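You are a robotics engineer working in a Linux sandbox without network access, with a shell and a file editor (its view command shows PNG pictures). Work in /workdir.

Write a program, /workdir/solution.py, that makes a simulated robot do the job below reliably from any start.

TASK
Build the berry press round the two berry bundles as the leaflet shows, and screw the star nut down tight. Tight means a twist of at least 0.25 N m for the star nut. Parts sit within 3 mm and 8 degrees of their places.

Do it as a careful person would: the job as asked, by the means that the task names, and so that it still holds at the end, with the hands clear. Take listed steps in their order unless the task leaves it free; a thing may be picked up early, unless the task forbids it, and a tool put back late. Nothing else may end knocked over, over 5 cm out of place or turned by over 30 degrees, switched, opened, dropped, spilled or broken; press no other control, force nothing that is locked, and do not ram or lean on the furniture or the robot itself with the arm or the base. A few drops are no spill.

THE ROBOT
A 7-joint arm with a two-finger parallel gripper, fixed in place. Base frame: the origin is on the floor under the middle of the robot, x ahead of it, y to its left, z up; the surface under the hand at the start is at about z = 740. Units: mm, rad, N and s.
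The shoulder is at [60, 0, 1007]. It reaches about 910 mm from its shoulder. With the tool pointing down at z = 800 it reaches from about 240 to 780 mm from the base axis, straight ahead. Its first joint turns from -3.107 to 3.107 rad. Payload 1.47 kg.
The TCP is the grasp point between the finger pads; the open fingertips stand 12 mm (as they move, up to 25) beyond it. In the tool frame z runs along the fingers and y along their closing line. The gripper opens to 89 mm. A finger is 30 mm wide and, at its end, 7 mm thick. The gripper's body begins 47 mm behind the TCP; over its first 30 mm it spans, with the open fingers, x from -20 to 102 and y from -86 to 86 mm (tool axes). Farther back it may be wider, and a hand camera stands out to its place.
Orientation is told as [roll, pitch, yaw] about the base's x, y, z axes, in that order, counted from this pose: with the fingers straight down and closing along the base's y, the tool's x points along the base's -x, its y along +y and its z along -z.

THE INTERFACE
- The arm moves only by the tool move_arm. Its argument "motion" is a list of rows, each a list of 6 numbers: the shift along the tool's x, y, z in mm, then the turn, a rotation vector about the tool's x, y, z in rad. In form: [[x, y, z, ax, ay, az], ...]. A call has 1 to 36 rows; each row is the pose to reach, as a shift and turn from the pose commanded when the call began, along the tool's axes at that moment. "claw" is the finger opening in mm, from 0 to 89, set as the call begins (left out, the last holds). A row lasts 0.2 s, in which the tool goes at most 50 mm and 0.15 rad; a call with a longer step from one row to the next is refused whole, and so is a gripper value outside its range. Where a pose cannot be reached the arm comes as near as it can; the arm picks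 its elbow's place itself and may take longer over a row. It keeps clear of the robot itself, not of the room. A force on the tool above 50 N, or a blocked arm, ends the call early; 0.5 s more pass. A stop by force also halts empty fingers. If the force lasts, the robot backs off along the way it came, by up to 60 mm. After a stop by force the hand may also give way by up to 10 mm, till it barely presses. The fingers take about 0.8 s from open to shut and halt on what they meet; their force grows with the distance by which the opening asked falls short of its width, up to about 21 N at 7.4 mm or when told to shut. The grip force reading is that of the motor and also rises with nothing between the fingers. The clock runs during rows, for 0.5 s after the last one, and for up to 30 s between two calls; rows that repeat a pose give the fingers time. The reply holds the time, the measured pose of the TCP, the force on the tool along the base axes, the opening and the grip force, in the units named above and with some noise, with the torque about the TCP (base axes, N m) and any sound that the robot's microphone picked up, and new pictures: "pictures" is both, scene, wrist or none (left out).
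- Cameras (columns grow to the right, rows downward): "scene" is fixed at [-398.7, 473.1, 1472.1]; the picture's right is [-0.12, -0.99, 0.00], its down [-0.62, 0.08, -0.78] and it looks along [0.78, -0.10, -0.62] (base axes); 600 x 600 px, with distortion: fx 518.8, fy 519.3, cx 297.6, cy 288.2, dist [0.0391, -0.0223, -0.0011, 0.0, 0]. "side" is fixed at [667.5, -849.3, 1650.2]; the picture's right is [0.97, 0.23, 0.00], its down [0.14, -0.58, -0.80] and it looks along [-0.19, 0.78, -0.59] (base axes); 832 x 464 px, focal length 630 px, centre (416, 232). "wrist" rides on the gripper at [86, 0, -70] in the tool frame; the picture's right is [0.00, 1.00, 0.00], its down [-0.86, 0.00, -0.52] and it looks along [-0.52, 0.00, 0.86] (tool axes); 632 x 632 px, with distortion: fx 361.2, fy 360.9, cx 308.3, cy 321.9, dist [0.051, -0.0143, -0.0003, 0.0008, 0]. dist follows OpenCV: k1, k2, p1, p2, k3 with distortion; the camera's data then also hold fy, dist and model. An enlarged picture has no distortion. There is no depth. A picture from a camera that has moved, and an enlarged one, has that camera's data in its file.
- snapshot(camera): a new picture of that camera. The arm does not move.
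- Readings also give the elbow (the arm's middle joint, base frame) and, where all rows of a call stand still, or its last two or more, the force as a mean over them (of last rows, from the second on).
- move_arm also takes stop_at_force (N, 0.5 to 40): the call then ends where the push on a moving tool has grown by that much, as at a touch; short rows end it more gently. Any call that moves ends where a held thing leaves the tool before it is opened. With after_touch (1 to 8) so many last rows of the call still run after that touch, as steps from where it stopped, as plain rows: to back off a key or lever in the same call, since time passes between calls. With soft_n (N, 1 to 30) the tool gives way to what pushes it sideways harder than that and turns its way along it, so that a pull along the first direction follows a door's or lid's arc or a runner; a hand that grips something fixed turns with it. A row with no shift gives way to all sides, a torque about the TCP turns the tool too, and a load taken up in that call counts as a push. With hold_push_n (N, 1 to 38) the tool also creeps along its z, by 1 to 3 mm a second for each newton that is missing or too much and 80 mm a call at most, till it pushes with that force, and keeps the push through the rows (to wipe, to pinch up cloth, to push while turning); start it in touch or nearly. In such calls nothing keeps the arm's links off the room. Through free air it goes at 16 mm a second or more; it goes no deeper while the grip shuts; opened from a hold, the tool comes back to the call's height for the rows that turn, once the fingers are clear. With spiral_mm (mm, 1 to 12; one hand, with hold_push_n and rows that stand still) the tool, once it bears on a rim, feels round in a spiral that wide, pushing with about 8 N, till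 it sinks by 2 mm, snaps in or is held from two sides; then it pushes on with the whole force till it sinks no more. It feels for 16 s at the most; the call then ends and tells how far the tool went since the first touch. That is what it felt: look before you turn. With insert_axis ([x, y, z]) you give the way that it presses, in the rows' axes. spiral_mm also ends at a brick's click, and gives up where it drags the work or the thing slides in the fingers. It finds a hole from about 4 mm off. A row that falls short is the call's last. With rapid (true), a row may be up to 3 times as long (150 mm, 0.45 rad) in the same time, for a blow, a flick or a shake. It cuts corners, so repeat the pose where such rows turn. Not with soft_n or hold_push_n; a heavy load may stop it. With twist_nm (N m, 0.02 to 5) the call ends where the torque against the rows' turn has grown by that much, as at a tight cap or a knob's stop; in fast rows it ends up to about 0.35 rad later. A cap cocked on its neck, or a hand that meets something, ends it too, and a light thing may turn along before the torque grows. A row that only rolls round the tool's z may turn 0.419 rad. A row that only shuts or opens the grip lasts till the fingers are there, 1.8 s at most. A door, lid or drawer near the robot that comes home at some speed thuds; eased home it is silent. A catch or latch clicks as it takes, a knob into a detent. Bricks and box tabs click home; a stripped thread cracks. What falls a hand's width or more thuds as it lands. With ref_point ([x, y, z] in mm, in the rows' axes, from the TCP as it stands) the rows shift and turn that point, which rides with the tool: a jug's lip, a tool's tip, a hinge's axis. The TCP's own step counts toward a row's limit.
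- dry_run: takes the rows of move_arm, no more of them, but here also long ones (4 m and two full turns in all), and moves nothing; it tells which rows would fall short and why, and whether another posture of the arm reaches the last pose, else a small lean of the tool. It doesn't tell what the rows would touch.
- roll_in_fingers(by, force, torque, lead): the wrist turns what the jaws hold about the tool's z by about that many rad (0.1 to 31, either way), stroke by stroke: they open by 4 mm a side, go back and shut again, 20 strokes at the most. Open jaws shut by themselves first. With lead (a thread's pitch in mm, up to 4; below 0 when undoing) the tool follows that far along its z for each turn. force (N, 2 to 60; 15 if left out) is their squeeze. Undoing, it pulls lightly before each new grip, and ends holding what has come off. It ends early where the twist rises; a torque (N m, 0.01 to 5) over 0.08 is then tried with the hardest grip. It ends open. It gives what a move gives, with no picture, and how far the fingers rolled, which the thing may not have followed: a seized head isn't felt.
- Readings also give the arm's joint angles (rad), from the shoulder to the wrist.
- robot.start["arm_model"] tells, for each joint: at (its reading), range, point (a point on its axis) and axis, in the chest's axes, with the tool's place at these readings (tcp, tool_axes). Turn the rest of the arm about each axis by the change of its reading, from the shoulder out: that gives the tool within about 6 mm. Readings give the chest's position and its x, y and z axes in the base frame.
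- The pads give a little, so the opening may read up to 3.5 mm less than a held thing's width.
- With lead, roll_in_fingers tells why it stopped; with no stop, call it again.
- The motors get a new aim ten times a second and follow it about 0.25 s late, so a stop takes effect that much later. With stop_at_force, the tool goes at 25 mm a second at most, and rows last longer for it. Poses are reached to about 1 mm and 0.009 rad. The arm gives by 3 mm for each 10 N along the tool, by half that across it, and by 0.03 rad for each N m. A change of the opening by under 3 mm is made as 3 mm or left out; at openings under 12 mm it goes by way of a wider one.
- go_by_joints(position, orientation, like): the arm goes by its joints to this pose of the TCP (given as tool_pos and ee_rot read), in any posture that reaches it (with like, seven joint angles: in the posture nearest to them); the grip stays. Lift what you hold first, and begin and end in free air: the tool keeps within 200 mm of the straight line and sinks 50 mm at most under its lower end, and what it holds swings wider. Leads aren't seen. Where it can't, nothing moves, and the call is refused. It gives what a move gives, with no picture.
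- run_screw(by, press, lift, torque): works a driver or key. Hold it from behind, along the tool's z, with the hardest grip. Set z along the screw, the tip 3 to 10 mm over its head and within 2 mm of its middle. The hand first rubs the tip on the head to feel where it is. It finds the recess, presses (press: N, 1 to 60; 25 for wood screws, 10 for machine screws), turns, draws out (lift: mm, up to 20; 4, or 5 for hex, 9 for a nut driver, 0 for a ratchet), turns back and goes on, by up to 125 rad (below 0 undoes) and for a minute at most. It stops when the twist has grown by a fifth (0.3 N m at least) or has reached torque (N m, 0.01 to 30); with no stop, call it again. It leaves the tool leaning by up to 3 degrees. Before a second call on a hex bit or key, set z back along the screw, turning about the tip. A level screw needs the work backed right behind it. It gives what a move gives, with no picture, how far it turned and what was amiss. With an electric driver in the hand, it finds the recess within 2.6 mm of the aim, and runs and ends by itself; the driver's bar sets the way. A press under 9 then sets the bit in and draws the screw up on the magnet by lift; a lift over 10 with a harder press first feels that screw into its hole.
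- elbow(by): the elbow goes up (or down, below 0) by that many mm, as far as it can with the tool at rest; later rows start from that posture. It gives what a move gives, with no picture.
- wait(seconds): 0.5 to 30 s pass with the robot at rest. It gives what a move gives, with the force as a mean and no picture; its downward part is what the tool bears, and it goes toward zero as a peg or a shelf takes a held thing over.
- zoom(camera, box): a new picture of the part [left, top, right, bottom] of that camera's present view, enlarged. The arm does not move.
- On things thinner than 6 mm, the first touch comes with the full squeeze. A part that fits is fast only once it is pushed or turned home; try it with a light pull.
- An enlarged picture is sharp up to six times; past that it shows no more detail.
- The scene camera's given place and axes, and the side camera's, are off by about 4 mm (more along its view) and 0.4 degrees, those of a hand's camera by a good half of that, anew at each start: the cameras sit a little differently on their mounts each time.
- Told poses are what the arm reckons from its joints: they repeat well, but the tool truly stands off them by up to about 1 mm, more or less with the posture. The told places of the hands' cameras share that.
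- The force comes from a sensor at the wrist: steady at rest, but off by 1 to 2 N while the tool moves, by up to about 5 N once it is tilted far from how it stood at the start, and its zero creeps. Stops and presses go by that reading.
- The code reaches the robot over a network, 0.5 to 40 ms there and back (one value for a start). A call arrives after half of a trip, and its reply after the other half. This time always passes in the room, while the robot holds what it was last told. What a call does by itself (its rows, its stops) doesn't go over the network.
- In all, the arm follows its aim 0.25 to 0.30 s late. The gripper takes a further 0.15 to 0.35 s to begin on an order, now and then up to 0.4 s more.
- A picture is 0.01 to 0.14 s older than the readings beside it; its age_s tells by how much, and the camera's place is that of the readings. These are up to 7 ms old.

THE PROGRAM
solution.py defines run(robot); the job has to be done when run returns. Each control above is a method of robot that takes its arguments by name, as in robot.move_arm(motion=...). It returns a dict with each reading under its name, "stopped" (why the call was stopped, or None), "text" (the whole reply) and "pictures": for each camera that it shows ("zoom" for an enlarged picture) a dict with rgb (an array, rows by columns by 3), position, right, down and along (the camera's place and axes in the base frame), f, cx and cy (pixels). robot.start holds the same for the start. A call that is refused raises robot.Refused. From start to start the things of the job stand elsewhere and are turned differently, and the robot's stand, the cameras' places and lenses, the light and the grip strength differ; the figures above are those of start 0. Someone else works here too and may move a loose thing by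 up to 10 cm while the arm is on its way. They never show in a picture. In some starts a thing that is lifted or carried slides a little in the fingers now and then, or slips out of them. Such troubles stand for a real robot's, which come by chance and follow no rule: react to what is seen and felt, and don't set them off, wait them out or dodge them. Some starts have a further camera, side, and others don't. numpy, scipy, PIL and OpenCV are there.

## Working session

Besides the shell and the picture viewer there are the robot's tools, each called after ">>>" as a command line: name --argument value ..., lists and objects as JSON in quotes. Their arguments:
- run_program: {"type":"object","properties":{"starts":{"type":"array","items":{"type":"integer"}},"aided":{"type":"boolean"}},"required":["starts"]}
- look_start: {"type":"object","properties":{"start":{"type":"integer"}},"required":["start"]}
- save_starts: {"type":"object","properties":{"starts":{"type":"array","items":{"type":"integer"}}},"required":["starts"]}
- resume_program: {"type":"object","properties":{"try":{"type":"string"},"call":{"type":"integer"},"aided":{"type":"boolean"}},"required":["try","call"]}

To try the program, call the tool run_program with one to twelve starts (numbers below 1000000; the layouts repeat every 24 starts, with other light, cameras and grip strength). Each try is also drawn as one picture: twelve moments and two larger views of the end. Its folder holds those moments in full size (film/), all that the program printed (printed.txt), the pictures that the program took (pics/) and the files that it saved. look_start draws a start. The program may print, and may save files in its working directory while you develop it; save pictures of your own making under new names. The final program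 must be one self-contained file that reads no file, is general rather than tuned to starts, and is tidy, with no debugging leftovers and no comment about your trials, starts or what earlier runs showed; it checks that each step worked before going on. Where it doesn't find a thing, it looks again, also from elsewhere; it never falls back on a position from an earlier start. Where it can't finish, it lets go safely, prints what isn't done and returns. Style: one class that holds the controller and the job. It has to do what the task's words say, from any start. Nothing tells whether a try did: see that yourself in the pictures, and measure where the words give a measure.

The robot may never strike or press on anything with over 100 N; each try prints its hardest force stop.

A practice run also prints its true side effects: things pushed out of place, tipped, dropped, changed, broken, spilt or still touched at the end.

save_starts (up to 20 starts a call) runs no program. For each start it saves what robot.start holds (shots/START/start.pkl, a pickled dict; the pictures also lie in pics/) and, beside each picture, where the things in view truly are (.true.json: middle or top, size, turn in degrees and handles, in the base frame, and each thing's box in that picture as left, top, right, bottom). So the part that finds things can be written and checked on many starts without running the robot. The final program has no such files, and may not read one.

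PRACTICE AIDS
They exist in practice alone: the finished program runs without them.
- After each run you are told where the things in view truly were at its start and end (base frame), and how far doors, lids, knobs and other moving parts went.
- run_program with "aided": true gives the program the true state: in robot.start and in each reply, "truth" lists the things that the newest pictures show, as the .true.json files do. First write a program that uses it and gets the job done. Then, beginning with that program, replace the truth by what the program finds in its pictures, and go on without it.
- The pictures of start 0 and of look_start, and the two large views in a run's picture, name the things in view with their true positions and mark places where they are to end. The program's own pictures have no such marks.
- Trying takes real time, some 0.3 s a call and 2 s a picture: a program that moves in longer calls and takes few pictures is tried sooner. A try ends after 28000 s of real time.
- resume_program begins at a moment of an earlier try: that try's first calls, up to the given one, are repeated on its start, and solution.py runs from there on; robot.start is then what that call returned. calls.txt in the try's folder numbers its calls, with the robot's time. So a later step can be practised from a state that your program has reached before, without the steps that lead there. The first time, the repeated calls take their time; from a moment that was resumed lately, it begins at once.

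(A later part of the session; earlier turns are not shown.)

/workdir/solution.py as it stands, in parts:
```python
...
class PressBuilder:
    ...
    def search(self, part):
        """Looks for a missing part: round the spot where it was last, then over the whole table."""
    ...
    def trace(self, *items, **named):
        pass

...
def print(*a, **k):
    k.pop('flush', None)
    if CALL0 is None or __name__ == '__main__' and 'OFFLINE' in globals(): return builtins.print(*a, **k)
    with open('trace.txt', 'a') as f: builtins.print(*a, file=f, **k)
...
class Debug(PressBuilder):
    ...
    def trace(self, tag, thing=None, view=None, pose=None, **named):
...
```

```bash
cd /workdir && sed -n 520,1030p src/c_job.py
```

```text
                raise RuntimeError('a rack of staves is not to be seen')
            self.add('rack', pose)
            for slot in RACK_SLOTS:
                self.add('stave', pose @ slot)
        for kind in ('bundle', 'bundle', 'top hoop', 'plate', 'block', 'nut', 'black hoop'):
            self.cover(views, self.things, True)
            colours, period = KINDS[kind].colours, 2 * np.pi / len(KINDS[kind].turns)
            matches = [self.seek(views, MESHES[kind], colours, at(*spot[:2], TABLE_Z), period, 90)
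                       for spot in self.likely_spots(views, colours, 15)]
            score, pose = max(matches, key=lambda match: match[0])
            self.add(kind, pose if score > 0.25 else None)
            self.trace('surveyed', self.things[-1], views[-1], pose, score=score, all=[float(m[0]) for m in matches])

    def best_fit(self, part, views, guesses, spread, **options):
        blockers = self.near(part, guesses[0][:3, 3])
        matches = [fit(views, MESHES[part.kind], guess, spread, blockers, at(*middle(part.kind, guess)), **options)
                   for guess in guesses]
        return max(matches, key=lambda match: match.quality)

    def colour_share(self, part, view, pose):
        """From -1 to 1: how well the part's colour shows where it would be seen at this pose."""
        points = apply(pose, POINTS[part.kind][::3])
        points = points[~hidden(view.camera[:3, 3], points, np.concatenate([view.hand, self.near(part, pose[:3, 3])]))]
        view.open[:] = 1
        return evidence(view, points[None], KINDS[part.kind].colours).mean() if len(points) else 0.0

    def inspect(self, part):
        """Measures a loose part from above; False if it is not where it was thought to be."""
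        view = self.look_at(points_of(part))
        if view is None:
            return False
        mesh, guesses = MESHES[part.kind], [part.pose]
        self.cover([view], [other for other in self.others(part) if other.kind != 'rack'])
        for side in (0, np.pi) if part.kind == 'bundle' else (0,):
            poses = [spun(mesh, part.pose, side + yaw) for yaw in np.linspace(-0.45, 0.45, 13)]
            guesses.append(outline_search([view], mesh, KINDS[part.kind].colours, poses, 12, 1)[1])
        match = self.best_fit(part, [view], guesses, [3, 3, 0.5, 0.005, 0.005, 0.1])
        share = self.colour_share(part, view, match.pose)
        self.trace('inspect', part, view, match.pose, quality=match.quality, share=share)
        if match.quality < 0.6 or share < -0.3:
            return False
        part.pose, part.views = match.pose, [view]
        return True

    def confirm(self, part):
        """Takes one more picture of a measured part, from where the hand is; False if the part has gone."""
        views = part.views[-3:] + [self.look(points_of(part), 30)]
        match = self.best_fit(part, views, [part.pose], [1.5, 1.5, 1, 0.02, 0.02, 0.03])
        self.trace('confirm', part, views[-1], match.pose, quality=match.latest, mean=match.quality)
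        if match.latest < 0.45:
            return False
        part.pose, part.views = match.pose, views
        return True

    def same_colour(self, part):
        colours = KINDS[part.kind].colours
        return [other for other in self.others(part) if (KINDS[other.kind].colours if other.kind in KINDS
                                                         else {'base': ['red'], 'rack': ['tan']}.get(other.kind)) == colours]

    def identify(self, part, spot):
        """Looks at a spot from three sides for a part that may stand or lie there in any way."""
        mesh, kind = MESHES[part.kind], KINDS[part.kind]
        size = 45 + norm(np.ptp(POINTS[part.kind], axis=0)[[0, 2]]) / 2
        room, views = box_corners(np.array([[-size, size, -size, size, 0, 70]])) + [*spot[:2], TABLE_Z], []
        for slant in (0.2, 0.6, 0.6):
            view = self.look_at(room, slant, 320, views, 0)
            views += [view] if view else []
        return len(views) > 1 and self.recognise(part, spot, views, mesh, kind)

    def recognise(self, part, spot, views, mesh, kind):
        self.cover(views, self.same_colour(part), True)
        votes = []
        for view in views:
            vote = likeness(view.tint, kind.colours) * view.open
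            vote = np.where(silhouette(view, self.near(part, spot)), np.maximum(vote, 0), vote)
            votes.append(cv2.GaussianBlur(vote, (0, 0), 1.5))
        upright = self.seek(views, mesh, kind.colours, at(*spot[:2], TABLE_Z), 2 * np.pi / len(kind.turns), 90)[1]
        tumbled = tumble_search(views, votes, POINTS[part.kind], np.r_[spot[:2], TABLE_Z])[:4]
        guesses = [pose @ turn for pose in [upright] + tumbled for turn in evenly(4)]
        guesses += [] if part.last_pose is None else [part.last_pose]
        match = self.best_fit(part, views, guesses, [5, 5, 5, 0.15, 0.15, 0.15], reaches=(4, 3, 2, 1.2, 0.7, 0.4))
        match = self.best_fit(part, views, [match.pose], [2, 2, 2, 0.05, 0.05, 0.05])
        share = np.mean([self.colour_share(part, view, match.pose) for view in views])
        self.trace('found', part, views[-1], match.pose, quality=match.quality, share=share)
        twins = [other for other in self.others(part) if other.kind == part.kind
                 and norm(middle(part.kind, other.pose) - middle(part.kind, match.pose)) < 9]
        if match.quality < 0.55 or share < -0.2 or twins:
            return False
        part.pose, part.views = match.pose, views
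        return True

    def search(self, part):
        """Looks for a missing part: round the spot where it was last, then over the whole table."""
        if self.tool[2, 3] < TABLE_Z + 200 and self.reach(shifted(self.tool, 80 * UP)) is not None:
            self.move(shifted(self.tool, 80 * UP), stop_at_force=8)
        bearing = np.arctan2(*(self.base.pose[:3, 3] - self.shoulder)[1::-1])
        for stage in range(3):
            if stage:
                views = self.overview(bearing + np.linspace(-0.3, 0.3, 2 + stage) * (1 + stage), 700 - 100 * stage)
            elif part.last_pose is not None:
                room = level_grid([*middle(part.kind, part.last_pose)[:2], TABLE_Z], 220, 220).reshape(-1, 3)
                views = [view for view in [self.look_at(room, 0, 430)] if view]
            else:
                continue
            self.cover(views, self.same_colour(part), True)
            spots = self.likely_spots(views, KINDS[part.kind].colours, 15) if views else []
            spots = spots[:3] + ([] if stage else [middle(part.kind, part.last_pose)])
            if any(self.identify(part, spot) for spot in spots):
                return True
        return False

    def measure_held(self, points=np.zeros((0, 3))):
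        """Measures how the part sits in the fingers, where it may have slid or swung; gives the view."""
        part = self.held
        mesh, pose = MESHES[part.kind], self.tool @ self.in_hand
        part.pose = pose
        view = self.look(np.concatenate([points_of(part), points]), 25)
        pads, blockers = self.tool @ at(z=finger_tip(self.opening) - 10), self.near(part)
        spread = [2, 1, 2, 0.05 if 'hoop' in part.kind else 0.02, 0.06, 0.02]
        match = fit([view], mesh, pose, spread, blockers, pads)
        qualities = [match.quality]
        for angle in (0, -0.15, 0.15, -0.35, 0.35, -0.7, 0.7, -1.1, 1.1):
            if match.quality > (0.9 if abs(angle) < 0.2 else 0.7):
                break
            swung = [pads @ pitched(angle + more) @ inv(pads) @ pose for more in np.r_[0, np.linspace(-0.2, 0.2, 16)]]
            guess = align(view, mesh, swung, blockers, lattice(pads[:3, :3], 9, 0, 12, step=1.5))
            slid = fit([view], mesh, guess, spread, blockers, pads)
            qualities.append(slid.quality)
            match = slid if slid.quality > match.quality + 0.07 else match
        self.trace('held', part, view, match.pose, quality=match.quality, tried=qualities, slid=untwist(inv(pads) @ match.pose @ inv(pose) @ pads))
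        part.pose = match.pose
        self.in_hand = inv(self.tool) @ part.pose
        return view

    def trace(self, *items, **named):
        pass

    # ------------------------------------------------------------ choosing grips

    def obstacles_round(self, spot, without):
        points = self.obstacles(without)
        return points[norm((points - spot)[:, :2], axis=1) < 420]

    def strain(self, tool, width, points, least):
        """What it costs for the hand to come straight to this pose and work there; None if there is no room."""
        if tool[2, 2] > -0.3:
            return None
        gaps = []
        for back, play in ((0, 0), (0, PLAY), (12, PLAY), (30, PLAY), (60, PLAY)):
            gaps.append(self.clearance(tool @ at(z=-back), hand_boxes(width + play), points))
            if gaps[-1] < least:
                return None
        return 6 / min(gaps + [6]) - 1

    def ways_in(self, part, place, slack):
        """The grips with which the part can be put into this place, the easiest first, up to a slack in cost."""
        kind, ways = KINDS[part.kind], []
        points = self.obstacles_round(self.base.pose[:3, 3], part)
        for grip, turn in product(sorted(kind.grips, key=lambda grip: grip.cost), kind.turns):
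            if ways and grip.cost > min(way.cost for way in ways) + slack:
                break
            if part.kind in ('top hoop', 'nut') and grip.tool[2, 2] > -0.999:
                continue
            for drop in kind.drops:
                tool = self.base.pose @ place @ turn @ at(z=drop) @ grip.tool
                strain = self.strain(tool, grip.width, points, 1.0)
                joints = None if strain is None else self.reach(tool, shifted(tool, UP * kind.looks[0]), tool @ at(z=-50))
                if joints is not None:
                    winding = (joints[6] + 3) / 3 if part.kind == 'nut' else 0
                    ways.append(Record(grip=grip, support=self.base, place=place @ turn, drop=drop, looks=kind.looks,
                                       joints=joints, cost=grip.cost + strain + drop / 4 + winding))
                    if strain < 0.5:
                        break
        return sorted(ways, key=lambda way: way.cost)

    def access(self, part, pose, grip, points):
        """The cost and joint angles of taking the part at this pose, or of leaving it there; None if impossible."""
        tool = pose @ grip.tool
        strain = self.strain(tool, grip.width, points, 1.5)
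        if strain is None or box_gap(hand_boxes(grip.width + PLAY), apply(inv(grip.tool), POINTS[part.kind])) < 1:
            return None
        joints = self.reach(tool, tool @ at(z=-65), shifted(tool, 30 * UP))
        return None if joints is None else Record(cost=strain, joints=joints)

    def direct_plan(self, part, pose, ways):
        """The easiest way to take the part at this pose and put it in its place with one grip."""
        best, known = None, {}
        points = self.obstacles_round(pose[:3, 3], part)
        for way, (index, turn) in product(ways, enumerate(alike(part.kind))):
            if best and way.cost >= best.cost:
                break
            if (id(way.grip), index) not in known:
                known[id(way.grip), index] = self.access(part, pose @ turn, way.grip, points)
            pick = known[id(way.grip), index]
            if pick:
                winding = abs(pick.joints[6] - way.joints[6]) + abs(pick.joints[6] - self.reading['joint angles'][6])
                cost = way.cost + pick.cost + winding / 10
                if not best or cost < best.cost:
                    best = Record(turn=turn, way=way, cost=cost)
        return best

    def table_stops(self, part, lie):
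        """Groups of places, a free spot on the table each, where the part can be put down lying in this way."""
        points = apply(lie, POINTS[part.kind])
        lie = shifted(lie, -np.r_[(points.min(0) + points.max(0))[:2] / 2, points[:, 2].min()])
        size = norm(apply(lie, POINTS[part.kind])[:, :2], axis=1).max()
        spots = level_grid(self.base.pose[:3, 3], 700, 20).reshape(-1, 3)
        reach = norm((spots - self.shoulder)[:, :2], axis=1)
        spots = spots[(reach > 380) & (reach < 690) & (self.from_edge(spots) > size + 25)]
        room = cKDTree(self.obstacles(part)[:, :2]).query(spots[:, :2])[0] - size
        merit = np.minimum(room, 90) - 0.08 * norm((spots - part.pose[:3, 3])[:, :2], axis=1)
        chosen = []
        for k in np.argsort(-merit):
            if room[k] > 8 and len(chosen) < 8 and all(norm(spots[k] - spot) > 70 for spot in chosen):
                chosen.append(spots[k])
        return [[Record(support=None, place=at(*spot) @ turn @ lie, drop=0.0, looks=(30,)) for turn in evenly(12)]
                for spot in chosen]

    def stops(self, part):
        """Groups of places where the part can be stood upright for a new grip; for a stave, the empty rack slots."""
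        if part.kind != 'stave':
            return self.table_stops(part, at())
        staves = [other.pose[:3, 3] for other in self.others(part) if other.kind == 'stave']
        slots = [(rack, slot) for rack in self.things if rack.kind == 'rack' for slot in RACK_SLOTS
                 if all(norm(apply(rack.pose, slot[:3, 3]) - stave) > 15 for stave in staves)]
        slots.sort(key=lambda item: norm(apply(item[0].pose, item[1][:3, 3]) - self.shoulder))
        return [[Record(support=rack, place=slot @ turn, drop=1.0, looks=(110, 26)) for turn in evenly(2)]
                for rack, slot in slots]

    def picks(self, part, pose):
        """The easiest grips that can take the part at this pose."""
        points, picks = self.obstacles_round(pose[:3, 3], part), []
        for grip, turn in product(sorted(KINDS[part.kind].grips, key=lambda grip: grip.cost), alike(part.kind)):
            pick = self.access(part, pose @ turn, grip, points) if len(picks) < 40 else None
            if pick:
                picks.append(Record(grip=grip, turn=turn, joints=pick.joints, cost=grip.cost + pick.cost))
        return sorted(picks, key=lambda pick: pick.cost)

    def ways_aside(self, part, picks, group):
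        """For each stop of a group, the easiest of these picks that can leave the part there; the easiest first."""
        plans = []
        for stop in group:
            points = self.obstacles_round(pose_of(stop)[:3, 3], part)
            for pick in picks:
                there = self.access(part, pose_of(stop), pick.grip, points)
                if there:
                    cost = pick.cost + there.cost + np.abs(there.joints - pick.joints)[4:].sum() / 4
                    plans.append(Record(turn=pick.turn, way=Record(grip=pick.grip, **vars(stop)), cost=cost))
                    break
        return sorted(plans, key=lambda plan: plan.cost)

    def staged_plan(self, part, pose, ways):
        """The easiest way to take the part at this pose to a stop from which one more grip puts it in its place."""
        picks = self.picks(part, pose)
        for group in self.stops(part) if picks else []:
            plans = []
            for plan in self.ways_aside(part, picks, group):
                onward = self.direct_plan(part, pose_of(plan.way), ways[:40])
                if onward:
                    plan.cost += onward.cost
                    plans.append(plan)
            if plans:
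                return min(plans, key=lambda plan: plan.cost)
        return None

    def plan(self, part, place):
        """How to grip the part and where to take it: to its place, to a stop on the way, or to a freer spot."""
        ways = self.ways_in(part, place, 3.5)
        if not ways:
            return None
        direct = self.direct_plan(part, part.pose, ways)
        if direct and direct.cost < ways[0].cost + 3.5:
            return direct
        staged = self.staged_plan(part, part.pose, ways)
        if direct or staged:
            return direct if direct and (not staged or direct.cost < staged.cost + 2) else staged
        picks = self.picks(part, part.pose)
        for group in self.table_stops(part, nearest_lie(part.pose))[:4] if picks else []:
            for plan in self.ways_aside(part, picks, group):
                if self.staged_plan(part, pose_of(plan.way), ways):
                    return plan
        return self.direct_plan(part, part.pose, self.ways_in(part, place, np.inf))

    # ------------------------------------------------------------ handling

    def holding(self):
        return max(0.5 * self.grip_width, self.grip_width - 7) < self.opening < self.grip_width + 5

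    def lose(self, part):
        part.last_pose, part.pose, self.held = part.pose, None, None

    def lift(self):
        """Raises the held part straight up, clear of what it stood in."""
        points, obstacles = points_of(self.held), self.obstacles(self.held)
        beside = obstacles[cKDTree(points[:, :2]).query(obstacles[:, :2])[0] < 4]
        rise = max(30, beside[:, 2].max(initial=0) - points[:, 2].min() + 12)
        return self.move(shifted(self.tool, UP * (rise if self.reach(shifted(self.tool, UP * rise)) is not None else 30)), 6)

    def pick(self, part, plan):
        """Takes the part; False if it was not where it was thought to be or the grip failed."""
        grip = plan.way.grip
        part.pose = part.pose @ plan.turn
        if not self.travel(part.pose @ grip.tool @ at(z=-65)):
            grip.cost += 2
            return False
        self.set_fingers(grip.width + PLAY)
        if not self.confirm(part):
            return False
        tool = part.pose @ grip.tool
        self.move(tool @ at(z=-45))
        if not self.move(tool, 5, stop_at_force=5):
            grip.cost += 1
        elif self.confirm(part):
            self.set_fingers(0)
            self.grip_width = grip.width
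            self.trace('gripped', part, width=grip.width, opening=self.opening, force=self.reading['grasp_force'])
            if self.holding():
                self.held, self.in_hand = part, inv(self.tool) @ part.pose
                return True
            grip.cost += 1
            self.set_fingers(grip.width + PLAY)
        self.move(tool @ at(z=-65), 10)
        return False

    def let_go(self):
        self.held.pose, self.held = self.tool @ self.in_hand, None
        self.set_fingers(self.grip_width + PLAY)
        self.move(self.tool @ at(z=-50), 12)

    def line_up(self, way):
        """Looks at the held part and at what is to take it; gives the pose that the part is to get."""
        if not way.support:
            self.measure_held()
            return way.place
        support = way.support
        points = points_of(support)
        view = self.measure_held(points[norm((points - apply(support.pose, way.place[:3, 3]))[:, :2], axis=1) < 70])
        match = fit([view], MESHES[support.kind], support.pose, [1, 1, 1, 0.002, 0.002, 0.01], self.near(support),
                    reaches=(1.5, 1, 0.7, 0.4, 0.3))
        self.trace('base', support, view, match.pose, quality=match.quality, off=untwist(inv(support.pose) @ match.pose))
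        return (match.pose if match.quality > 0.5 else support.pose) @ way.place

    def can_finish(self, way, goal):
        """Whether the hand, with the part sitting as it does, has room and reach to bring it to the goal."""
        tool = shifted(goal, UP * way.drop) @ inv(self.in_hand)
        return (self.strain(tool, self.grip_width, self.obstacles(self.held), 0.3) is not None
                and self.reach(tool, shifted(tool, UP * way.looks[0])) is not None)

    def deliver(self, way):
        """Lines the held part up and lowers it until it is home; False if it is not."""
        goal = pose_of(way)

        def above(height):
            return shifted(goal, UP * height) @ inv(self.in_hand)

        if not self.travel(above(way.looks[0])):
            return False
        for nudge in (0, 2, -2):
            for height in way.looks:
                if height != way.looks[0] and not self.move(above(height), 5, stop_at_force=5):
                    break
                if not self.holding():
                    return False
                goal = shifted(self.line_up(way), nudge * unit(self.tool[:3, 0] * [1, 1, 0]))
                if not self.can_finish(way, goal):
                    self.move(shifted(self.tool, UP * (way.looks[0] - height)), 8)
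                    return False
                if np.abs(untwist(inv(self.tool) @ above(height)) / [1, 1, 4, 0.02, 0.02, 0.02]).max() > 0.5:
                    self.move(above(height), 5, rest=1)
            else:
                self.move(above(way.drop), 2.5, stop_at_force=5)
                self.trace('lowered', self.held, left=(self.tool - above(way.drop))[:3, 3], force=self.reading['ft_force'])
                if (self.tool - above(0))[2, 3] < max(8, way.drop + 2.5):
                    return self.holding()
            if not self.holding():
                return False
            self.move(shifted(self.tool, UP * (above(way.looks[0]) - self.tool)[2, 3]), 8)
        return False

    def set_down(self):
        """Puts the held part on a free spot; failing that, lowers it until it touches."""
        part = self.held
        part.pose = self.tool @ self.in_hand
        grip = Record(tool=inv(self.in_hand), width=self.grip_width)
        hold = [Record(grip=grip, turn=at(), joints=np.array(self.reading['joint angles']), cost=0)]
        groups = self.stops(part) + self.table_stops(part, nearest_lie(part.pose))
        options = filter(None, (self.ways_aside(part, hold, group) for group in groups))
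        delivered = any(self.holding() and self.deliver(plans[0].way) for plans in islice(options, 2))
        if not delivered and self.holding():
            self.move(shifted(self.tool, UP * (TABLE_Z - apply(self.tool @ self.in_hand, POINTS[part.kind])[:, 2].min())),
                      5, stop_at_force=4)
        self.let_go()

    def in_place(self, part, place):
        """Whether the part's pose agrees with its place."""
        errors = np.array([untwist(inv(self.base.pose @ place @ at(z=20)) @ part.pose @ turn @ at(z=20)) for turn in alike(part.kind)])
        limits = [3, 3, 3, 0.06, 0.06, 0.3 if part.kind == 'plate' else 0.1]
        return bool((np.abs(errors) < limits).all(1).any())

    def seated(self, part, place):
        """Looks whether a part that has just been let go sits in its place."""
        part.pose = self.base.pose @ place
        view = self.look(points_of(part), 20)
        match = self.best_fit(part, [view], [part.pose], [0.7, 0.7, 2, 0.02, 0.02, 0.08])
        self.trace('seated', part, view, match.pose, quality=match.quality, off=untwist(inv(part.pose) @ match.pose))
        part.pose = match.pose
        return match.quality > 0.55 and self.in_place(part, place)

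    def start_thread(self):
        """Turns the held nut on the spindle under a light push; True if it then withstands a light pull."""
        self.move(shifted(self.tool, -8 * UP), 0.4, stop_at_force=3)
        angles = np.arange(0.15, min(2.7 - self.reading['joint angles'][6], 5.4), 0.15)
        self.note(self.robot.move_arm(motion=[[0, 0, 0, 0, 0, float(angle)] for angle in angles], hold_push_n=4,
                                      twist_nm=0.2, ref_point=self.in_hand[:3, 3].tolist()))
        pressed = self.tool
        self.trace('turned', self.held, h=(self.tool @ self.in_hand)[2, 3] - TABLE_Z, angle=angles[-1], moment=self.reading['moment'])
        self.move(shifted(pressed, 5 * UP), 0.4, stop_at_force=6)
        self.trace('pulled', self.held, rise=(self.tool - pressed)[2, 3], force=self.reading['ft_force'])
        if (self.tool - pressed)[2, 3] > 2.5:
            return False
        self.note(self.robot.move_arm(motion=[[0.0] * 6] * 6, hold_push_n=1))
        return True

    def tighten(self):
        """Turns the nut down until it stands still under more than the twist asked for."""
        for _ in range(8):
            reply = self.robot.roll_in_fingers(by=4 * np.pi, lead=THREAD_PITCH, torque=1.4 * TIGHT)
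            self.note(reply)
            self.trace('rolled', None, by=reply['fingers rolled'], z=self.tool[2, 3] - TABLE_Z, stopped=reply['stopped'])
            if 'torque' in str(reply['stopped']) and abs(reply['fingers rolled']) < 0.3:
                return True
        return False

    # ------------------------------------------------------------ the job

    def locate(self, part):
        if part.pose is not None and not self.inspect(part):
            self.lose(part)
        if part.pose is None and not self.search(part):
            raise RuntimeError(f'the {part.kind} is not to be found')

    def attempt(self, part, place):
        """Takes the part to its place, or to a stop on the way; True once it is in its place."""
        self.locate(part)
        if part.kind != 'nut' and self.in_place(part, place):
            return True
        plan = self.plan(part, place)
        self.trace('plan', part, plan=plan and [plan.way.grip.tool, plan.way.grip.width, plan.way.support and plan.way.support.kind, plan.way.drop, plan.cost])
        if plan is None and part.put_off:
            raise RuntimeError(f'the {part.kind} cannot be gripped')
        part.put_off = plan is None
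        if part.put_off or not self.pick(part, plan):
            return False
        final = plan.way.support is self.base
        if self.lift() and self.deliver(plan.way):
            if part.kind != 'nut' or not final:
                self.let_go()
                return final and self.seated(part, plan.way.place)
            if self.start_thread():
                self.held = None
                return True
        if self.holding():
            plan.way.grip.cost += 1
            self.set_down()
        else:
            part.pose = self.tool @ self.in_hand
            self.lose(part)
        return False

    def fit_next(self, kind):
        taken = [thing.place for thing in self.things if thing.place is not None]
        place = next(place for place in KINDS[kind].places if not any(place is other for other in taken))
        loose = [thing for thing in self.things if thing.kind == kind and thing.place is None]
        for _ in range(12):
            for part in self.things:
                if part.pose is None:
                    self.locate(part)
            part = min(loose, key=lambda part: (part.put_off, abs(part.pose[2, 2]) < 0.9, norm(part.pose[:3, 3] - self.shoulder)))
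            if self.attempt(part, place):
                part.pose, part.place, part.views = self.base.pose @ place, place, []
                return
        raise RuntimeError(f'the {kind} does not go into its place')

    def survey(self):
        views = self.find_base()
        self.find_table(views)
        self.find_leaflet(views)
        self.calibrate(views)
        self.find_parts(views)

    def build(self):
        for kind, info in KINDS.items():
            while sum(thing.kind == kind and thing.place is not None for thing in self.things) < len(info.places):
                self.fit_next(kind)
        tight = self.tighten()
        self.move(self.tool @ at(z=-70), 12)
        if not tight:
            raise RuntimeError('the nut does not get tight')


def run(robot):
    builder = PressBuilder(robot)
    builder.survey()
    builder.build()
```

```bash
cd /workdir && cat dev/build.py dev/m_all.py dev/debug.py dev/ev.py dev/k8.py dev/lib.py; grep -c KEYS runs/014*/trace.txt
```

```text
"""build.py final | build.py MAINFILE [try call]"""
import sys,base64
src=''.join(open(f'/workdir/src/{n}.py').read() for n in ('a_geo','b_vis','c_job'))
if sys.argv[1]!='final':
    state,call='',0
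    if len(sys.argv)>2:
        call=int(sys.argv[3]); state=base64.b64encode(open(f'/workdir/runs/{sys.argv[2]}/'+(sys.argv[4] if len(sys.argv)>4 else f's{call:04d}.pkl'),'rb').read()).decode()
    src+=open('/workdir/dev/debug.py').read()+f'\nSTATE={state!r}\nCALL0={call}\n'+open(sys.argv[1]).read()
open('/workdir/solution.py','w').write(src)
def main(b):
    if not STATE: b.survey(); print('mount', short(untwist(b.mount)), 'base', untwist(b.base.pose)[[0,1,2]], np.degrees(yaw_of(b.base.pose)))
    b.build()


import pickle, time, base64, traceback, builtins
def print(*a, **k):
    k.pop('flush', None)
    if CALL0 is None or __name__ == '__main__' and 'OFFLINE' in globals(): return builtins.print(*a, **k)
    with open('trace.txt', 'a') as f: builtins.print(*a, file=f, **k)
np.set_printoptions(suppress=True, linewidth=220, precision=2)
NAMES = {'berry bundle': 'bundle', 'oak stave': 'stave', 'black hoop': 'black hoop', 'rimmed top hoop': 'top hoop', 'pressing plate': 'plate', 'pressing block': 'block'}
def short(v):
    if isinstance(v, (float, np.floating)): return f'{v:.2f}'
    if isinstance(v, np.ndarray) and v.shape == (6,): return '[%.1f %.1f %.1f | %.1f %.1f %.1f]' % (*v[:3], *np.degrees(v[3:]))
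    if isinstance(v, np.ndarray) and v.shape == (4, 4): return '<%.0f %.0f %.0f y%.0f t%.0f>' % (*v[:3, 3], np.degrees(yaw_of(v)), np.degrees(np.arccos(np.clip(abs(v[2, 2]), 0, 1))))
    if isinstance(v, (list, tuple, np.ndarray)): return '[' + ' '.join(short(x) for x in v) + ']'
    if isinstance(v, Record): return '{' + ' '.join(f'{k}={short(x)}' for k, x in vars(v).items() if x is not None and not (k == 'grip' and hasattr(v, 'drop')) and k not in ('turn',)) + '}'
    return str(v)
class Counted:
    def __init__(s, robot): s.r = robot; s.n = CALL0; s.start = robot.start; s.Refused = robot.Refused; s.truth = None; s.t = 0
    def __getattr__(s, name):
        def call(**kw):
            s.n += 1
            try: r = getattr(s.r, name)(**kw)
            except s.Refused as e: print(f'  #{s.n} REFUSED', name, str(e)[:200]); raise
            if r.get('truth'): s.truth = r['truth']
            s.t = r.get('time', s.t)
            if r.get('stopped'): print(f'  #{s.n} STOP', name, str(r['stopped'])[:150], r.get('ft_force'))
            for k in r:
                if 'sound' in k or 'hear' in k: print(f'  #{s.n} SOUND', r[k])
            if name == 'roll_in_fingers' and 'fingers rolled' not in r:
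                print('KEYS', list(r)); r['fingers rolled'] = float(r['text'].split('fingers rolled:')[1].split()[0])
            return r
        return call
class Debug(PressBuilder):
    shots = 0
    def view_of(self, picture):
        v = super().view_of(picture); v.rgb = picture['rgb']; return v
    def look(self, *a, **k):
        v = super().look(*a, **k); self.shots += 1; v.n = self.robot.n; v.tool = self.tool; v.opening = self.opening
        pickle.dump(dict(rgb=v.rgb, camera=v.camera, focal=v.focal, centre=v.centre, tool=self.tool, opening=self.opening, state=self.state(), truth=self.robot.truth), open(f'v{v.n:04d}.pkl', 'wb'))
        return v
    def state(self):
        keep = [(t, getattr(t, 'views', [])) for t in self.things]
        for t, _ in keep: t.views = []
        try: return self.state_()
        finally:
            for t, v in keep: t.views = v
    def state_(self):
        return pickle.dumps({k: v for k, v in vars(self).items() if k not in ('robot', 'reading', 'lens', 'tool', 'opening')} | dict(lens_=(self.lens.focal, self.lens.centre)))
    def trace(self, tag, thing=None, view=None, pose=None, **named):
        line = f'#{self.robot.n} t{self.robot.t:.0f} {tag} {thing.kind if thing else ""} ' + ' '.join(f'{k}={short(v)}' for k, v in named.items())
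        if view is not None and pose is not None:
            if tag in ('inspect', 'found', 'surveyed'): line += ' ' + short(pose)
            if self.robot.truth and thing.kind in NAMES.values():
                mid = apply(pose, UP * MESHES[thing.kind].faces[:, :3, 2].max() / 2)
                c = [t for t in self.robot.truth if NAMES.get(t['name']) == thing.kind]
                if c:
                    t = min(c, key=lambda t: norm(mid - t['centre'])); line += f" | err {short(mid - t['centre'])} yaw {np.degrees(wrapped(2*(yaw_of(pose)-np.radians(t['yaw'])))/2 if thing.kind != 'bundle' else wrapped(yaw_of(pose)-np.radians(t['yaw']))):.0f} tilt {t['tilt']}/{np.degrees(np.arccos(np.clip(pose[2, 2], -1, 1))):.0f}"
            im = getattr(view, 'im', None)
            if im is None: im = view.im = np.ascontiguousarray(view.rgb[:, :, ::-1]); cv2.putText(im, f'{view.n} {tag}', (4, 18), 0, .6, (0, 255, 255), 2)
            P, _ = visible_edges(moved(MESHES[thing.kind], pose), view.camera[:3, 3], np.concatenate([view.hand, self.near(thing, pose[:3, 3])]), 1.5)
            for u, w in project(view, P): cv2.circle(im, (int(round(np.clip(u, -9, 999))), int(round(np.clip(w, -9, 999)))), 1 if tag != 'base' else 0, (0, 255, 0) if tag != 'base' else (255, 255, 0), -1)
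            cv2.imwrite(f'o{view.n:04d}.jpg', im)
        print(line, flush=True)
    def fit_next(self, kind):
        open(f's{self.robot.n:04d}.pkl', 'wb').write(self.state()); print(f'== #{self.robot.n} {kind} cpu {time.process_time():.0f}')
        return super().fit_next(kind)
def run(robot):
    r = Counted(robot)
    if STATE:
        b = Debug.__new__(Debug); d = pickle.loads(base64.b64decode(STATE)); f, c = d.pop('lens_'); vars(b).update(d); b.robot = r
        b.lens = Record(focal=f, centre=c, tone=np.zeros((632, 632, 3))); b.note(robot.start)
    else:
        b = Debug(r)
    try: main(b); builtins.print('DONE')
    except Exception as e: print(traceback.format_exc()); builtins.print('FAILED', repr(e))
    open('s_end.pkl', 'wb').write(b.state())
"""events in runs: ev.py RUNPREFIX [maxlines]"""
import sys,glob,re
for d in sorted(glob.glob(f'/workdir/runs/{sys.argv[1]}*'),key=lambda d:int(d.split('start')[1])):
    out=[];go=False;kind=''
    for l in open(d+'/trace.txt'):
        l=l.rstrip()
        if l.startswith('=='): go=True; kind=l.split(' cpu')[0].split(' ',2)[2]; continue
        if not go or kind in sys.argv[3:]: continue
        q=re.search(r'quality=\[?([\d.]+)(?: ([\d.]+)\])?',l); q=max(float(x) for x in q.groups() if x) if q else 1
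        e=re.search(r'err \[([^\]]*)\]',l); e=max(abs(float(x)) for x in e.group(1).split()) if e else 0
        sl=re.search(r'slid=\[(.*?)\]',l); big=False
        if sl and q>0:
            v=[abs(float(x)) for x in sl.group(1).replace('|','').split()]; qq=re.search(r'quality=\[([\d.]+) ([\d.]+)',l); big=float(qq.group(2))>float(qq.group(1))+.05 and (max(v[:3])>3.5 or max(v[3:])>4)
        if ('STOP' in l and kind!='nut') or 'REFUSED' in l or 'SOUND' in l or ' found ' in l or (q<0.55 and ' base ' not in l) or e>(3 if 'seated' in l else 2.5) or big or ' None 0.00' in l or ' rack 1.00' in l or 'Error' in l:
            l=re.sub(r'stopped in row (\d+): the force on the tool changed.*got',r'touch row \1',l); l=re.sub(r'; the commanded pose is now the measured one| all=\[.*?\]|quality','',l)
            out.append(l.strip()[:150])
    print('---',d.split('/')[-1],len(out)); print('\n'.join(out[:int(sys.argv[2]) if len(sys.argv)>2 else 8]))
# offline plan check: k8.py run [lying]
exec(open('/workdir/dev/lib.py').read())
def fresh(run):
    b=builder(f'{run}/'+sorted(glob.glob(f'/workdir/runs/{run}/s0*.pkl'))[0].split('/')[-1]); b.reading={'joint angles':np.zeros(7)}; return b
def show(p): return short(p and [p.way.grip.tool,p.way.grip.width,p.way.support and p.way.support.kind,p.way.drop,p.cost])
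if sys.argv[1]=='hoops':
  for s in range(12):
    b=fresh(f'014_start{s}'); print(s,end=' ')
    for kind,info in KINDS.items():
        for place in info.places:
            part=min([x for x in b.things if x.kind==kind and x.place is None],key=lambda x:norm(x.pose[:3,3]-b.shoulder) if x.pose is not None else 0)
            if 'hoop' in kind and part.pose is not None:
                print(show(b.plan(part,place)),end=' ')
            part.pose,part.place=b.base.pose@place,place
    print()
else:
  b=fresh('014_start0')
  for t,pl in zip([t for t in b.things if t.kind=='stave'][1:],KINDS['stave'].places): t.pose,t.place=b.base.pose@pl,pl
  for kind,lies in (('stave',[pitched(QUARTER), rolled(QUARTER)]),('bundle',[pitched(-QUARTER), pitched(QUARTER), rolled(QUARTER)]),('block',[rolled(QUARTER), pitched(QUARTER)])):
    part=min([x for x in b.things if x.kind==kind and x.place is None],key=lambda x:norm(x.pose[:3,3]-b.shoulder)); keep=part.pose
    for lie in lies:
        for yaw in (0,1,2):
            t=time.time(); part.pose=resting(kind,at(yaw=yaw)@lie,np.array([280,640.])); print(kind,show(b.plan(part,KINDS[kind].places[9 if kind=='stave' else 0])),round(time.time()-t),end='; '); part.pose=keep
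        print()
import sys,pickle,json,glob,time
exec(''.join(open(f'/workdir/src/{n}.py').read() for n in ('a_geo','b_vis','c_job')))
CALL0=0;STATE='';OFFLINE=1
exec(open('/workdir/dev/debug.py').read())
def load(run,n):
    """-> (builder in that state, view)"""
    d=pickle.load(open(f'/workdir/runs/{run}/v{n:04d}.pkl','rb')); b=builder(d['state']); b.tool=d['tool']; b.opening=d['opening']; rgb=d['rgb']
    v=Record(rgb=rgb,camera=d['camera'],focal=d['focal'],centre=d['centre'],tone=cv2.GaussianBlur(np.log(rgb.astype(np.float32)+20),(0,0),0.8),tint=tint_of(rgb)-b.table_tint,open=np.ones(rgb.shape[:2],np.float32),truth=d['truth'],n=n)
    v.hand=moved(solid(*[box(*x) for x in hand_boxes(b.opening)[:15]]),b.tool).faces; b.look=lambda *a,**k:v; b.robot=Record(n=n,t=0,truth=d['truth'])
    return b,v
def builder(state):
    if isinstance(state,str): state=open('/workdir/runs/'+state,'rb').read()
    b=Debug.__new__(Debug); d=pickle.loads(state); d.pop('lens_'); vars(b).update(d); b.robot=Record(n=0,t=0,truth=None)
    for t in b.things: t.last_pose=getattr(t,'last_pose',None); t.views=[]; t.put_off=getattr(t,'put_off',False)
    return b
def overlay(v,meshes,k=1,blockers=np.zeros((0,4,3)),gap=1.0):
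    im=cv2.resize(np.ascontiguousarray(v.rgb[:,:,::-1]),None,fx=k,fy=k,interpolation=cv2.INTER_CUBIC)
    for m in meshes:
        P,_=visible_edges(m,v.camera[:3,3],blockers,gap)
        for u,w in (project(v,P)+.5)*k-.5:
            if 0<=u<im.shape[1]-1 and 0<=w<im.shape[0]-1: im[int(round(w)):int(round(w))+2,int(round(u)):int(round(u))+2]=(0,255,0)
    return im
def sheet(ims,cols,size=None,out='/workdir/dev/t.png'):
    if size: ims=[cv2.resize(i,(size,size),interpolation=cv2.INTER_AREA) for i in ims]
    ims=list(ims)
    while len(ims)%cols: ims.append(ims[0]*0)
    cv2.imwrite(out,np.vstack([np.hstack(ims[k:k+cols]) for k in range(0,len(ims),cols)]))
def truth(s):
    out={}
    for f in glob.glob(f'/workdir/shots/{s%24}/pics/*.true.json'):
        for t in json.load(open(f))['things']:
            if t['name'] in NAMES: out[(t['name'],*t['centre'])]=(NAMES[t['name']],at(t['centre'][0],t['centre'][1],t['foot_top_z'][0],np.radians(t['yaw'])))
    return list(out.values())

def resting(kind, lie, spot):
    points = apply(lie, POINTS[kind])
    return shifted(lie, np.r_[spot[:2] - (points.min(0) + points.max(0))[:2] / 2, TABLE_Z - points[:, 2].min()])
runs/014_start0/trace.txt:0
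runs/014_start1/trace.txt:0
runs/014_start10/trace.txt:0
runs/014_start11/trace.txt:0
runs/014_start2/trace.txt:0
runs/014_start3/trace.txt:0
runs/014_start4/trace.txt:0
runs/014_start5/trace.txt:0
runs/014_start6/trace.txt:0
runs/014_start7/trace.txt:0
runs/014_start8/trace.txt:0
runs/014_start9/trace.txt:0
```

```bash
cd /workdir && cat > dev/ev.py <<'EOF'
"""events in runs: ev.py RUNPREFIX [maxlines] [kinds to skip]"""
import sys,glob,re
def num(l,k):
    m=re.search(k+r'=(-?[\d.]+)',l); return float(m.group(1)) if m else None
def vec(l,k):
    m=re.search(k+r'\[([^\]]*)\]',l); return [abs(float(x)) for x in m.group(1).replace('|','').split()] if m else None
for d in sorted(glob.glob(f'/workdir/runs/{sys.argv[1]}*'),key=lambda d:int(d.split('start')[1])):
    out=[];kind='';last=''
    try: lines=open(d+'/trace.txt').read().split('\n')
    except OSError: continue
    for l in lines:
        if l.startswith('#'): last=l.split()[1]
        if l.startswith('=='): kind=l.split(' cpu')[0].split(' ',2)[2]; continue
        if kind in sys.argv[3:]: continue
        q=num(l,'quality'); q=1 if q is None else q; e=vec(l,'err '); e=max(e) if e else 0
        tag=l.split()[2] if l.startswith('#') and len(l.split())>2 else ''
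        odd=('STOP' in l and kind!='nut') or 'REFUSED' in l or 'SOUND' in l or 'Error' in l or 'KEYS' in l or tag in('found','note')
        if tag=='inspect': odd|=q<0.7 or num(l,'share')<0 or e>2.5
        if tag=='confirm': odd|=q<0.52 or e>2.5
        if tag=='held':
            s=vec(l,'slid='); odd|=q<0.55 or max(s[:3])>3.5 or max(s[3:])>4 or e>2.5
        if tag=='seated': o=vec(l,'off='); odd|=q<0.65 or max(o[:3])>2.3 or max(o[3:5])>2.5 or e>3
        if tag=='surveyed': odd|=num(l,'score')<0.35
        if tag=='plan': odd|='plan=None' in l or ' base ' not in l
        if odd:
            l=re.sub(r'stopped in row (\d+): the force on the tool changed.*got',r'touch row \1',l); l=re.sub(r'; the commanded pose is now the measured one| all=\[.*?\]| tried=\[.*?\]|quality','',l)
            out.append(l.strip()[:160])
    print('---',d.split('/')[-1],len(out),last); print('\n'.join(out[:int(sys.argv[2]) if len(sys.argv)>2 else 8]))
EOF
python dev/build.py dev/m_all.py && python -c "import ast;ast.parse(open('solution.py').read())"
```

```text
(no output)
```

>>> run_program --starts '[1,4]' --aided true

```text
start 1: the program ran to its end; ended at 926 s after 381 calls; force stops 0; side effects: none; picture: runs/015_start1/film.png
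truly, at the start (base frame, mm): berry bundle middle [351.0, 388.0, 776.0], turned -70.0 degrees; berry bundle middle [133.0, 670.0, 776.0], turned -39.0 degrees; oak stave middle [161.0, 546.0, 798.0], turned -30.0 degrees; oak stave middle [199.0, 524.0, 798.0], turned -30.0 degrees; oak stave middle [237.0, 502.0, 798.0], turned -30.0 degrees; oak stave middle [276.0, 480.0, 798.0], turned -30.0 degrees; oak stave middle [314.0, 458.0, 798.0], turned -30.0 degrees; oak stave middle [565.0, 110.0, 798.0], turned -52.0 degrees; oak stave middle [592.0, 75.0, 798.0], turned -52.0 degrees; oak stave middle [619.0, 40.0, 798.0], turned -52.0 degrees; oak stave middle [646.0, 5.0, 798.0], turned -52.0 degrees; oak stave middle [672.0, -30.0, 798.0], turned -52.0 degrees; black hoop middle [344.0, 708.0, 747.0], turned -63.0 degrees; rimmed top hoop middle [704.0, 268.0, 748.0], turned 103.0 degrees; pressing plate middle [835.0, 111.0, 760.0], turned -65.0 degrees; pressing block middle [385.0, 263.0, 751.0], turned -131.0 degrees
truly, at the end (base frame, mm): berry bundle middle [500.0, 393.0, 798.0], turned 135.0 degrees; berry bundle middle [533.0, 358.0, 798.0], turned -45.0 degrees; oak stave middle [525.0, 324.0, 812.0], turned -81.0 degrees; oak stave middle [493.0, 328.0, 812.0], turned -117.0 degrees; oak stave middle [465.0, 382.0, 812.0], turned -9.0 degrees; oak stave middle [480.0, 411.0, 812.0], turned -46.0 degrees; oak stave middle [508.0, 426.0, 812.0], turned -81.0 degrees; oak stave middle [539.0, 421.0, 812.0], turned 64.0 degrees; oak stave middle [470.0, 352.0, 812.0], turned 27.0 degrees; oak stave middle [553.0, 338.0, 812.0], turned -45.0 degrees; oak stave middle [568.0, 367.0, 812.0], turned -9.0 degrees; oak stave middle [562.0, 397.0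, 812.0], turned 28.0 degrees; black hoop middle [516.0, 374.0, 787.0], turned -45.0 degrees; rimmed top hoop middle [516.0, 373.0, 857.0], turned 136.0 degrees; pressing plate middle [517.0, 375.0, 854.0], turned -32.0 degrees; pressing block middle [516.0, 374.0, 885.0], turned -45.0 degrees
DONE

start 4: the program ran to its end; ended at 1219 s after 546 calls; force stops 0; side effects: none; picture: runs/015_start4/film.png
truly, at the start (base frame, mm): berry bundle middle [122.0, 731.0, 776.0], turned 65.0 degrees; berry bundle middle [95.0, 450.0, 776.0], turned -148.0 degrees; oak stave middle [160.0, 483.0, 798.0], turned -37.0 degrees; oak stave middle [195.0, 457.0, 798.0], turned -37.0 degrees; oak stave middle [231.0, 431.0, 798.0], turned -37.0 degrees; oak stave middle [266.0, 405.0, 798.0], turned -37.0 degrees; oak stave middle [302.0, 379.0, 798.0], turned -37.0 degrees; oak stave middle [472.0, 132.0, 798.0], turned -40.0 degrees; oak stave middle [506.0, 104.0, 798.0], turned -40.0 degrees; oak stave middle [540.0, 76.0, 798.0], turned -40.0 degrees; oak stave middle [574.0, 48.0, 798.0], turned -40.0 degrees; oak stave middle [608.0, 20.0, 798.0], turned -40.0 degrees; black hoop middle [283.0, 614.0, 747.0], turned 72.0 degrees; rimmed top hoop middle [635.0, 235.0, 748.0], turned 62.0 degrees; pressing plate middle [776.0, 69.0, 760.0], turned 167.0 degrees; pressing block middle [183.0, 342.0, 751.0], turned -169.0 degrees
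truly, at the end (base frame, mm): berry bundle middle [463.0, 358.0, 798.0], turned -45.0 degrees; berry bundle middle [429.0, 392.0, 798.0], turned 135.0 degrees; oak stave middle [482.0, 338.0, 812.0], turned 135.0 degrees; oak stave middle [422.0, 329.0, 812.0], turned 64.0 degrees; oak stave middle [399.0, 351.0, 812.0], turned 27.0 degrees; oak stave middle [408.0, 411.0, 812.0], turned -44.0 degrees; oak stave middle [437.0, 426.0, 812.0], turned -81.0 degrees; oak stave middle [469.0, 420.0, 812.0], turned 63.0 degrees; oak stave middle [394.0, 383.0, 812.0], turned -9.0 degrees; oak stave middle [454.0, 324.0, 812.0], turned 99.0 degrees; oak stave middle [496.0, 367.0, 812.0], turned -9.0 degrees; oak stave middle [492.0, 398.0, 812.0], turned 27.0 degrees; black hoop middle [445.0, 376.0, 787.0], turned -45.0 degrees; rimmed top hoop middle [445.0, 376.0, 857.0], turned 135.0 degrees; pressing plate middle [446.0, 375.0, 854.0], turned -162.0 degrees; pressing block middle [446.0, 375.0, 885.0], turned 135.0 degrees
DONE
```

```bash
cd /workdir && python dev/ev.py 015 30
```

```text
--- 015_start1 7 t924
#26 t50 held bundle =0.92 slid=[1.0 -0.3 4.9 | -0.3 -1.4 -0.4] | err [0.14 -0.50 -0.52] yaw 0 tilt 2/2
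#244 t490 held stave =0.89 slid=[-1.0 1.0 1.9 | 0.3 -0.8 -0.1] | err [0.74 -0.19 4.10] yaw 0 tilt 1/1
#254 t505 plan black hoop plan=[<0 61 28 y180 t0> 4.89 None 0.00 7.56]
#294 t596 inspect top hoop =0.69 share=0.91 <704 268 739 y103 t0> | err [0.24 0.01 -0.57] yaw -0 tilt 0/0
#343 t696 held block =0.90 slid=[-1.7 0.4 3.1 | -0.0 -0.8 -0.1] | err [-1.34 -2.27 -3.08] yaw -0 tilt 1/1
#345 STOP move_arm touch row 9 [0.0, -0.6, 0.1]
#349 STOP move_arm touch row 8 [0.1, -0.6, 0.1]
--- 015_start4 15 t1217
#36 t69 plan bundle plan=[<1 0 68 y180 t10> 56 None 0.00 1.70]
#290 t572 plan black hoop plan=[<17 59 28 y-16 t0> 4.89 None 0.00 8.49]
#306 t597 plan black hoop plan=[<32 52 28 y148 t0> 4.89 None 0.00 8.34]
#321 t620 plan black hoop plan=[<45 41 28 y132 t0> 4.89 None 0.00 7.97]
#335 t647 plan black hoop plan=[<-17 59 28 y-164 t0> 4.89 None 0.00 8.67]
#352 t683 plan black hoop plan=[<-45 41 28 y-132 t0> 4.89 None 0.00 8.02]
#394 t768 inspect top hoop =0.66 share=0.95 <635 235 738 y61 t0> | err [0.28 0.46 -1.13] yaw -1 tilt 0/0
#479 STOP move_arm touch row 9 [-0.2, -1.1, -0.2]
#483 STOP move_arm touch row 8 [0.3, -0.4, 0.2]
#485 t959 held block =0.92 slid=[-0.2 -0.0 0.3 | 0.1 0.0 -0.1] | err [-2.12 -1.51 -2.77] yaw 1 tilt 0/0
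#487 STOP move_arm touch row 9 [-0.1, -0.5, -0.7]
#491 t968 held block =0.87 slid=[0.8 0.2 1.8 | -0.1 4.1 0.0] | err [-1.13 -1.02 -1.25] yaw 1 tilt 0/4
#509 STOP move_arm touch row 9 [0.0, -0.9, -0.3]
#513 STOP move_arm touch row 7 [-0.1, -0.7, 0.1]
#515 t1004 held block =0.93 slid=[-0.0 -0.0 -0.0 | 0.0 -0.4 0.1] | err [-1.57 -1.33 -2.61] yaw -0 tilt 0/0
```

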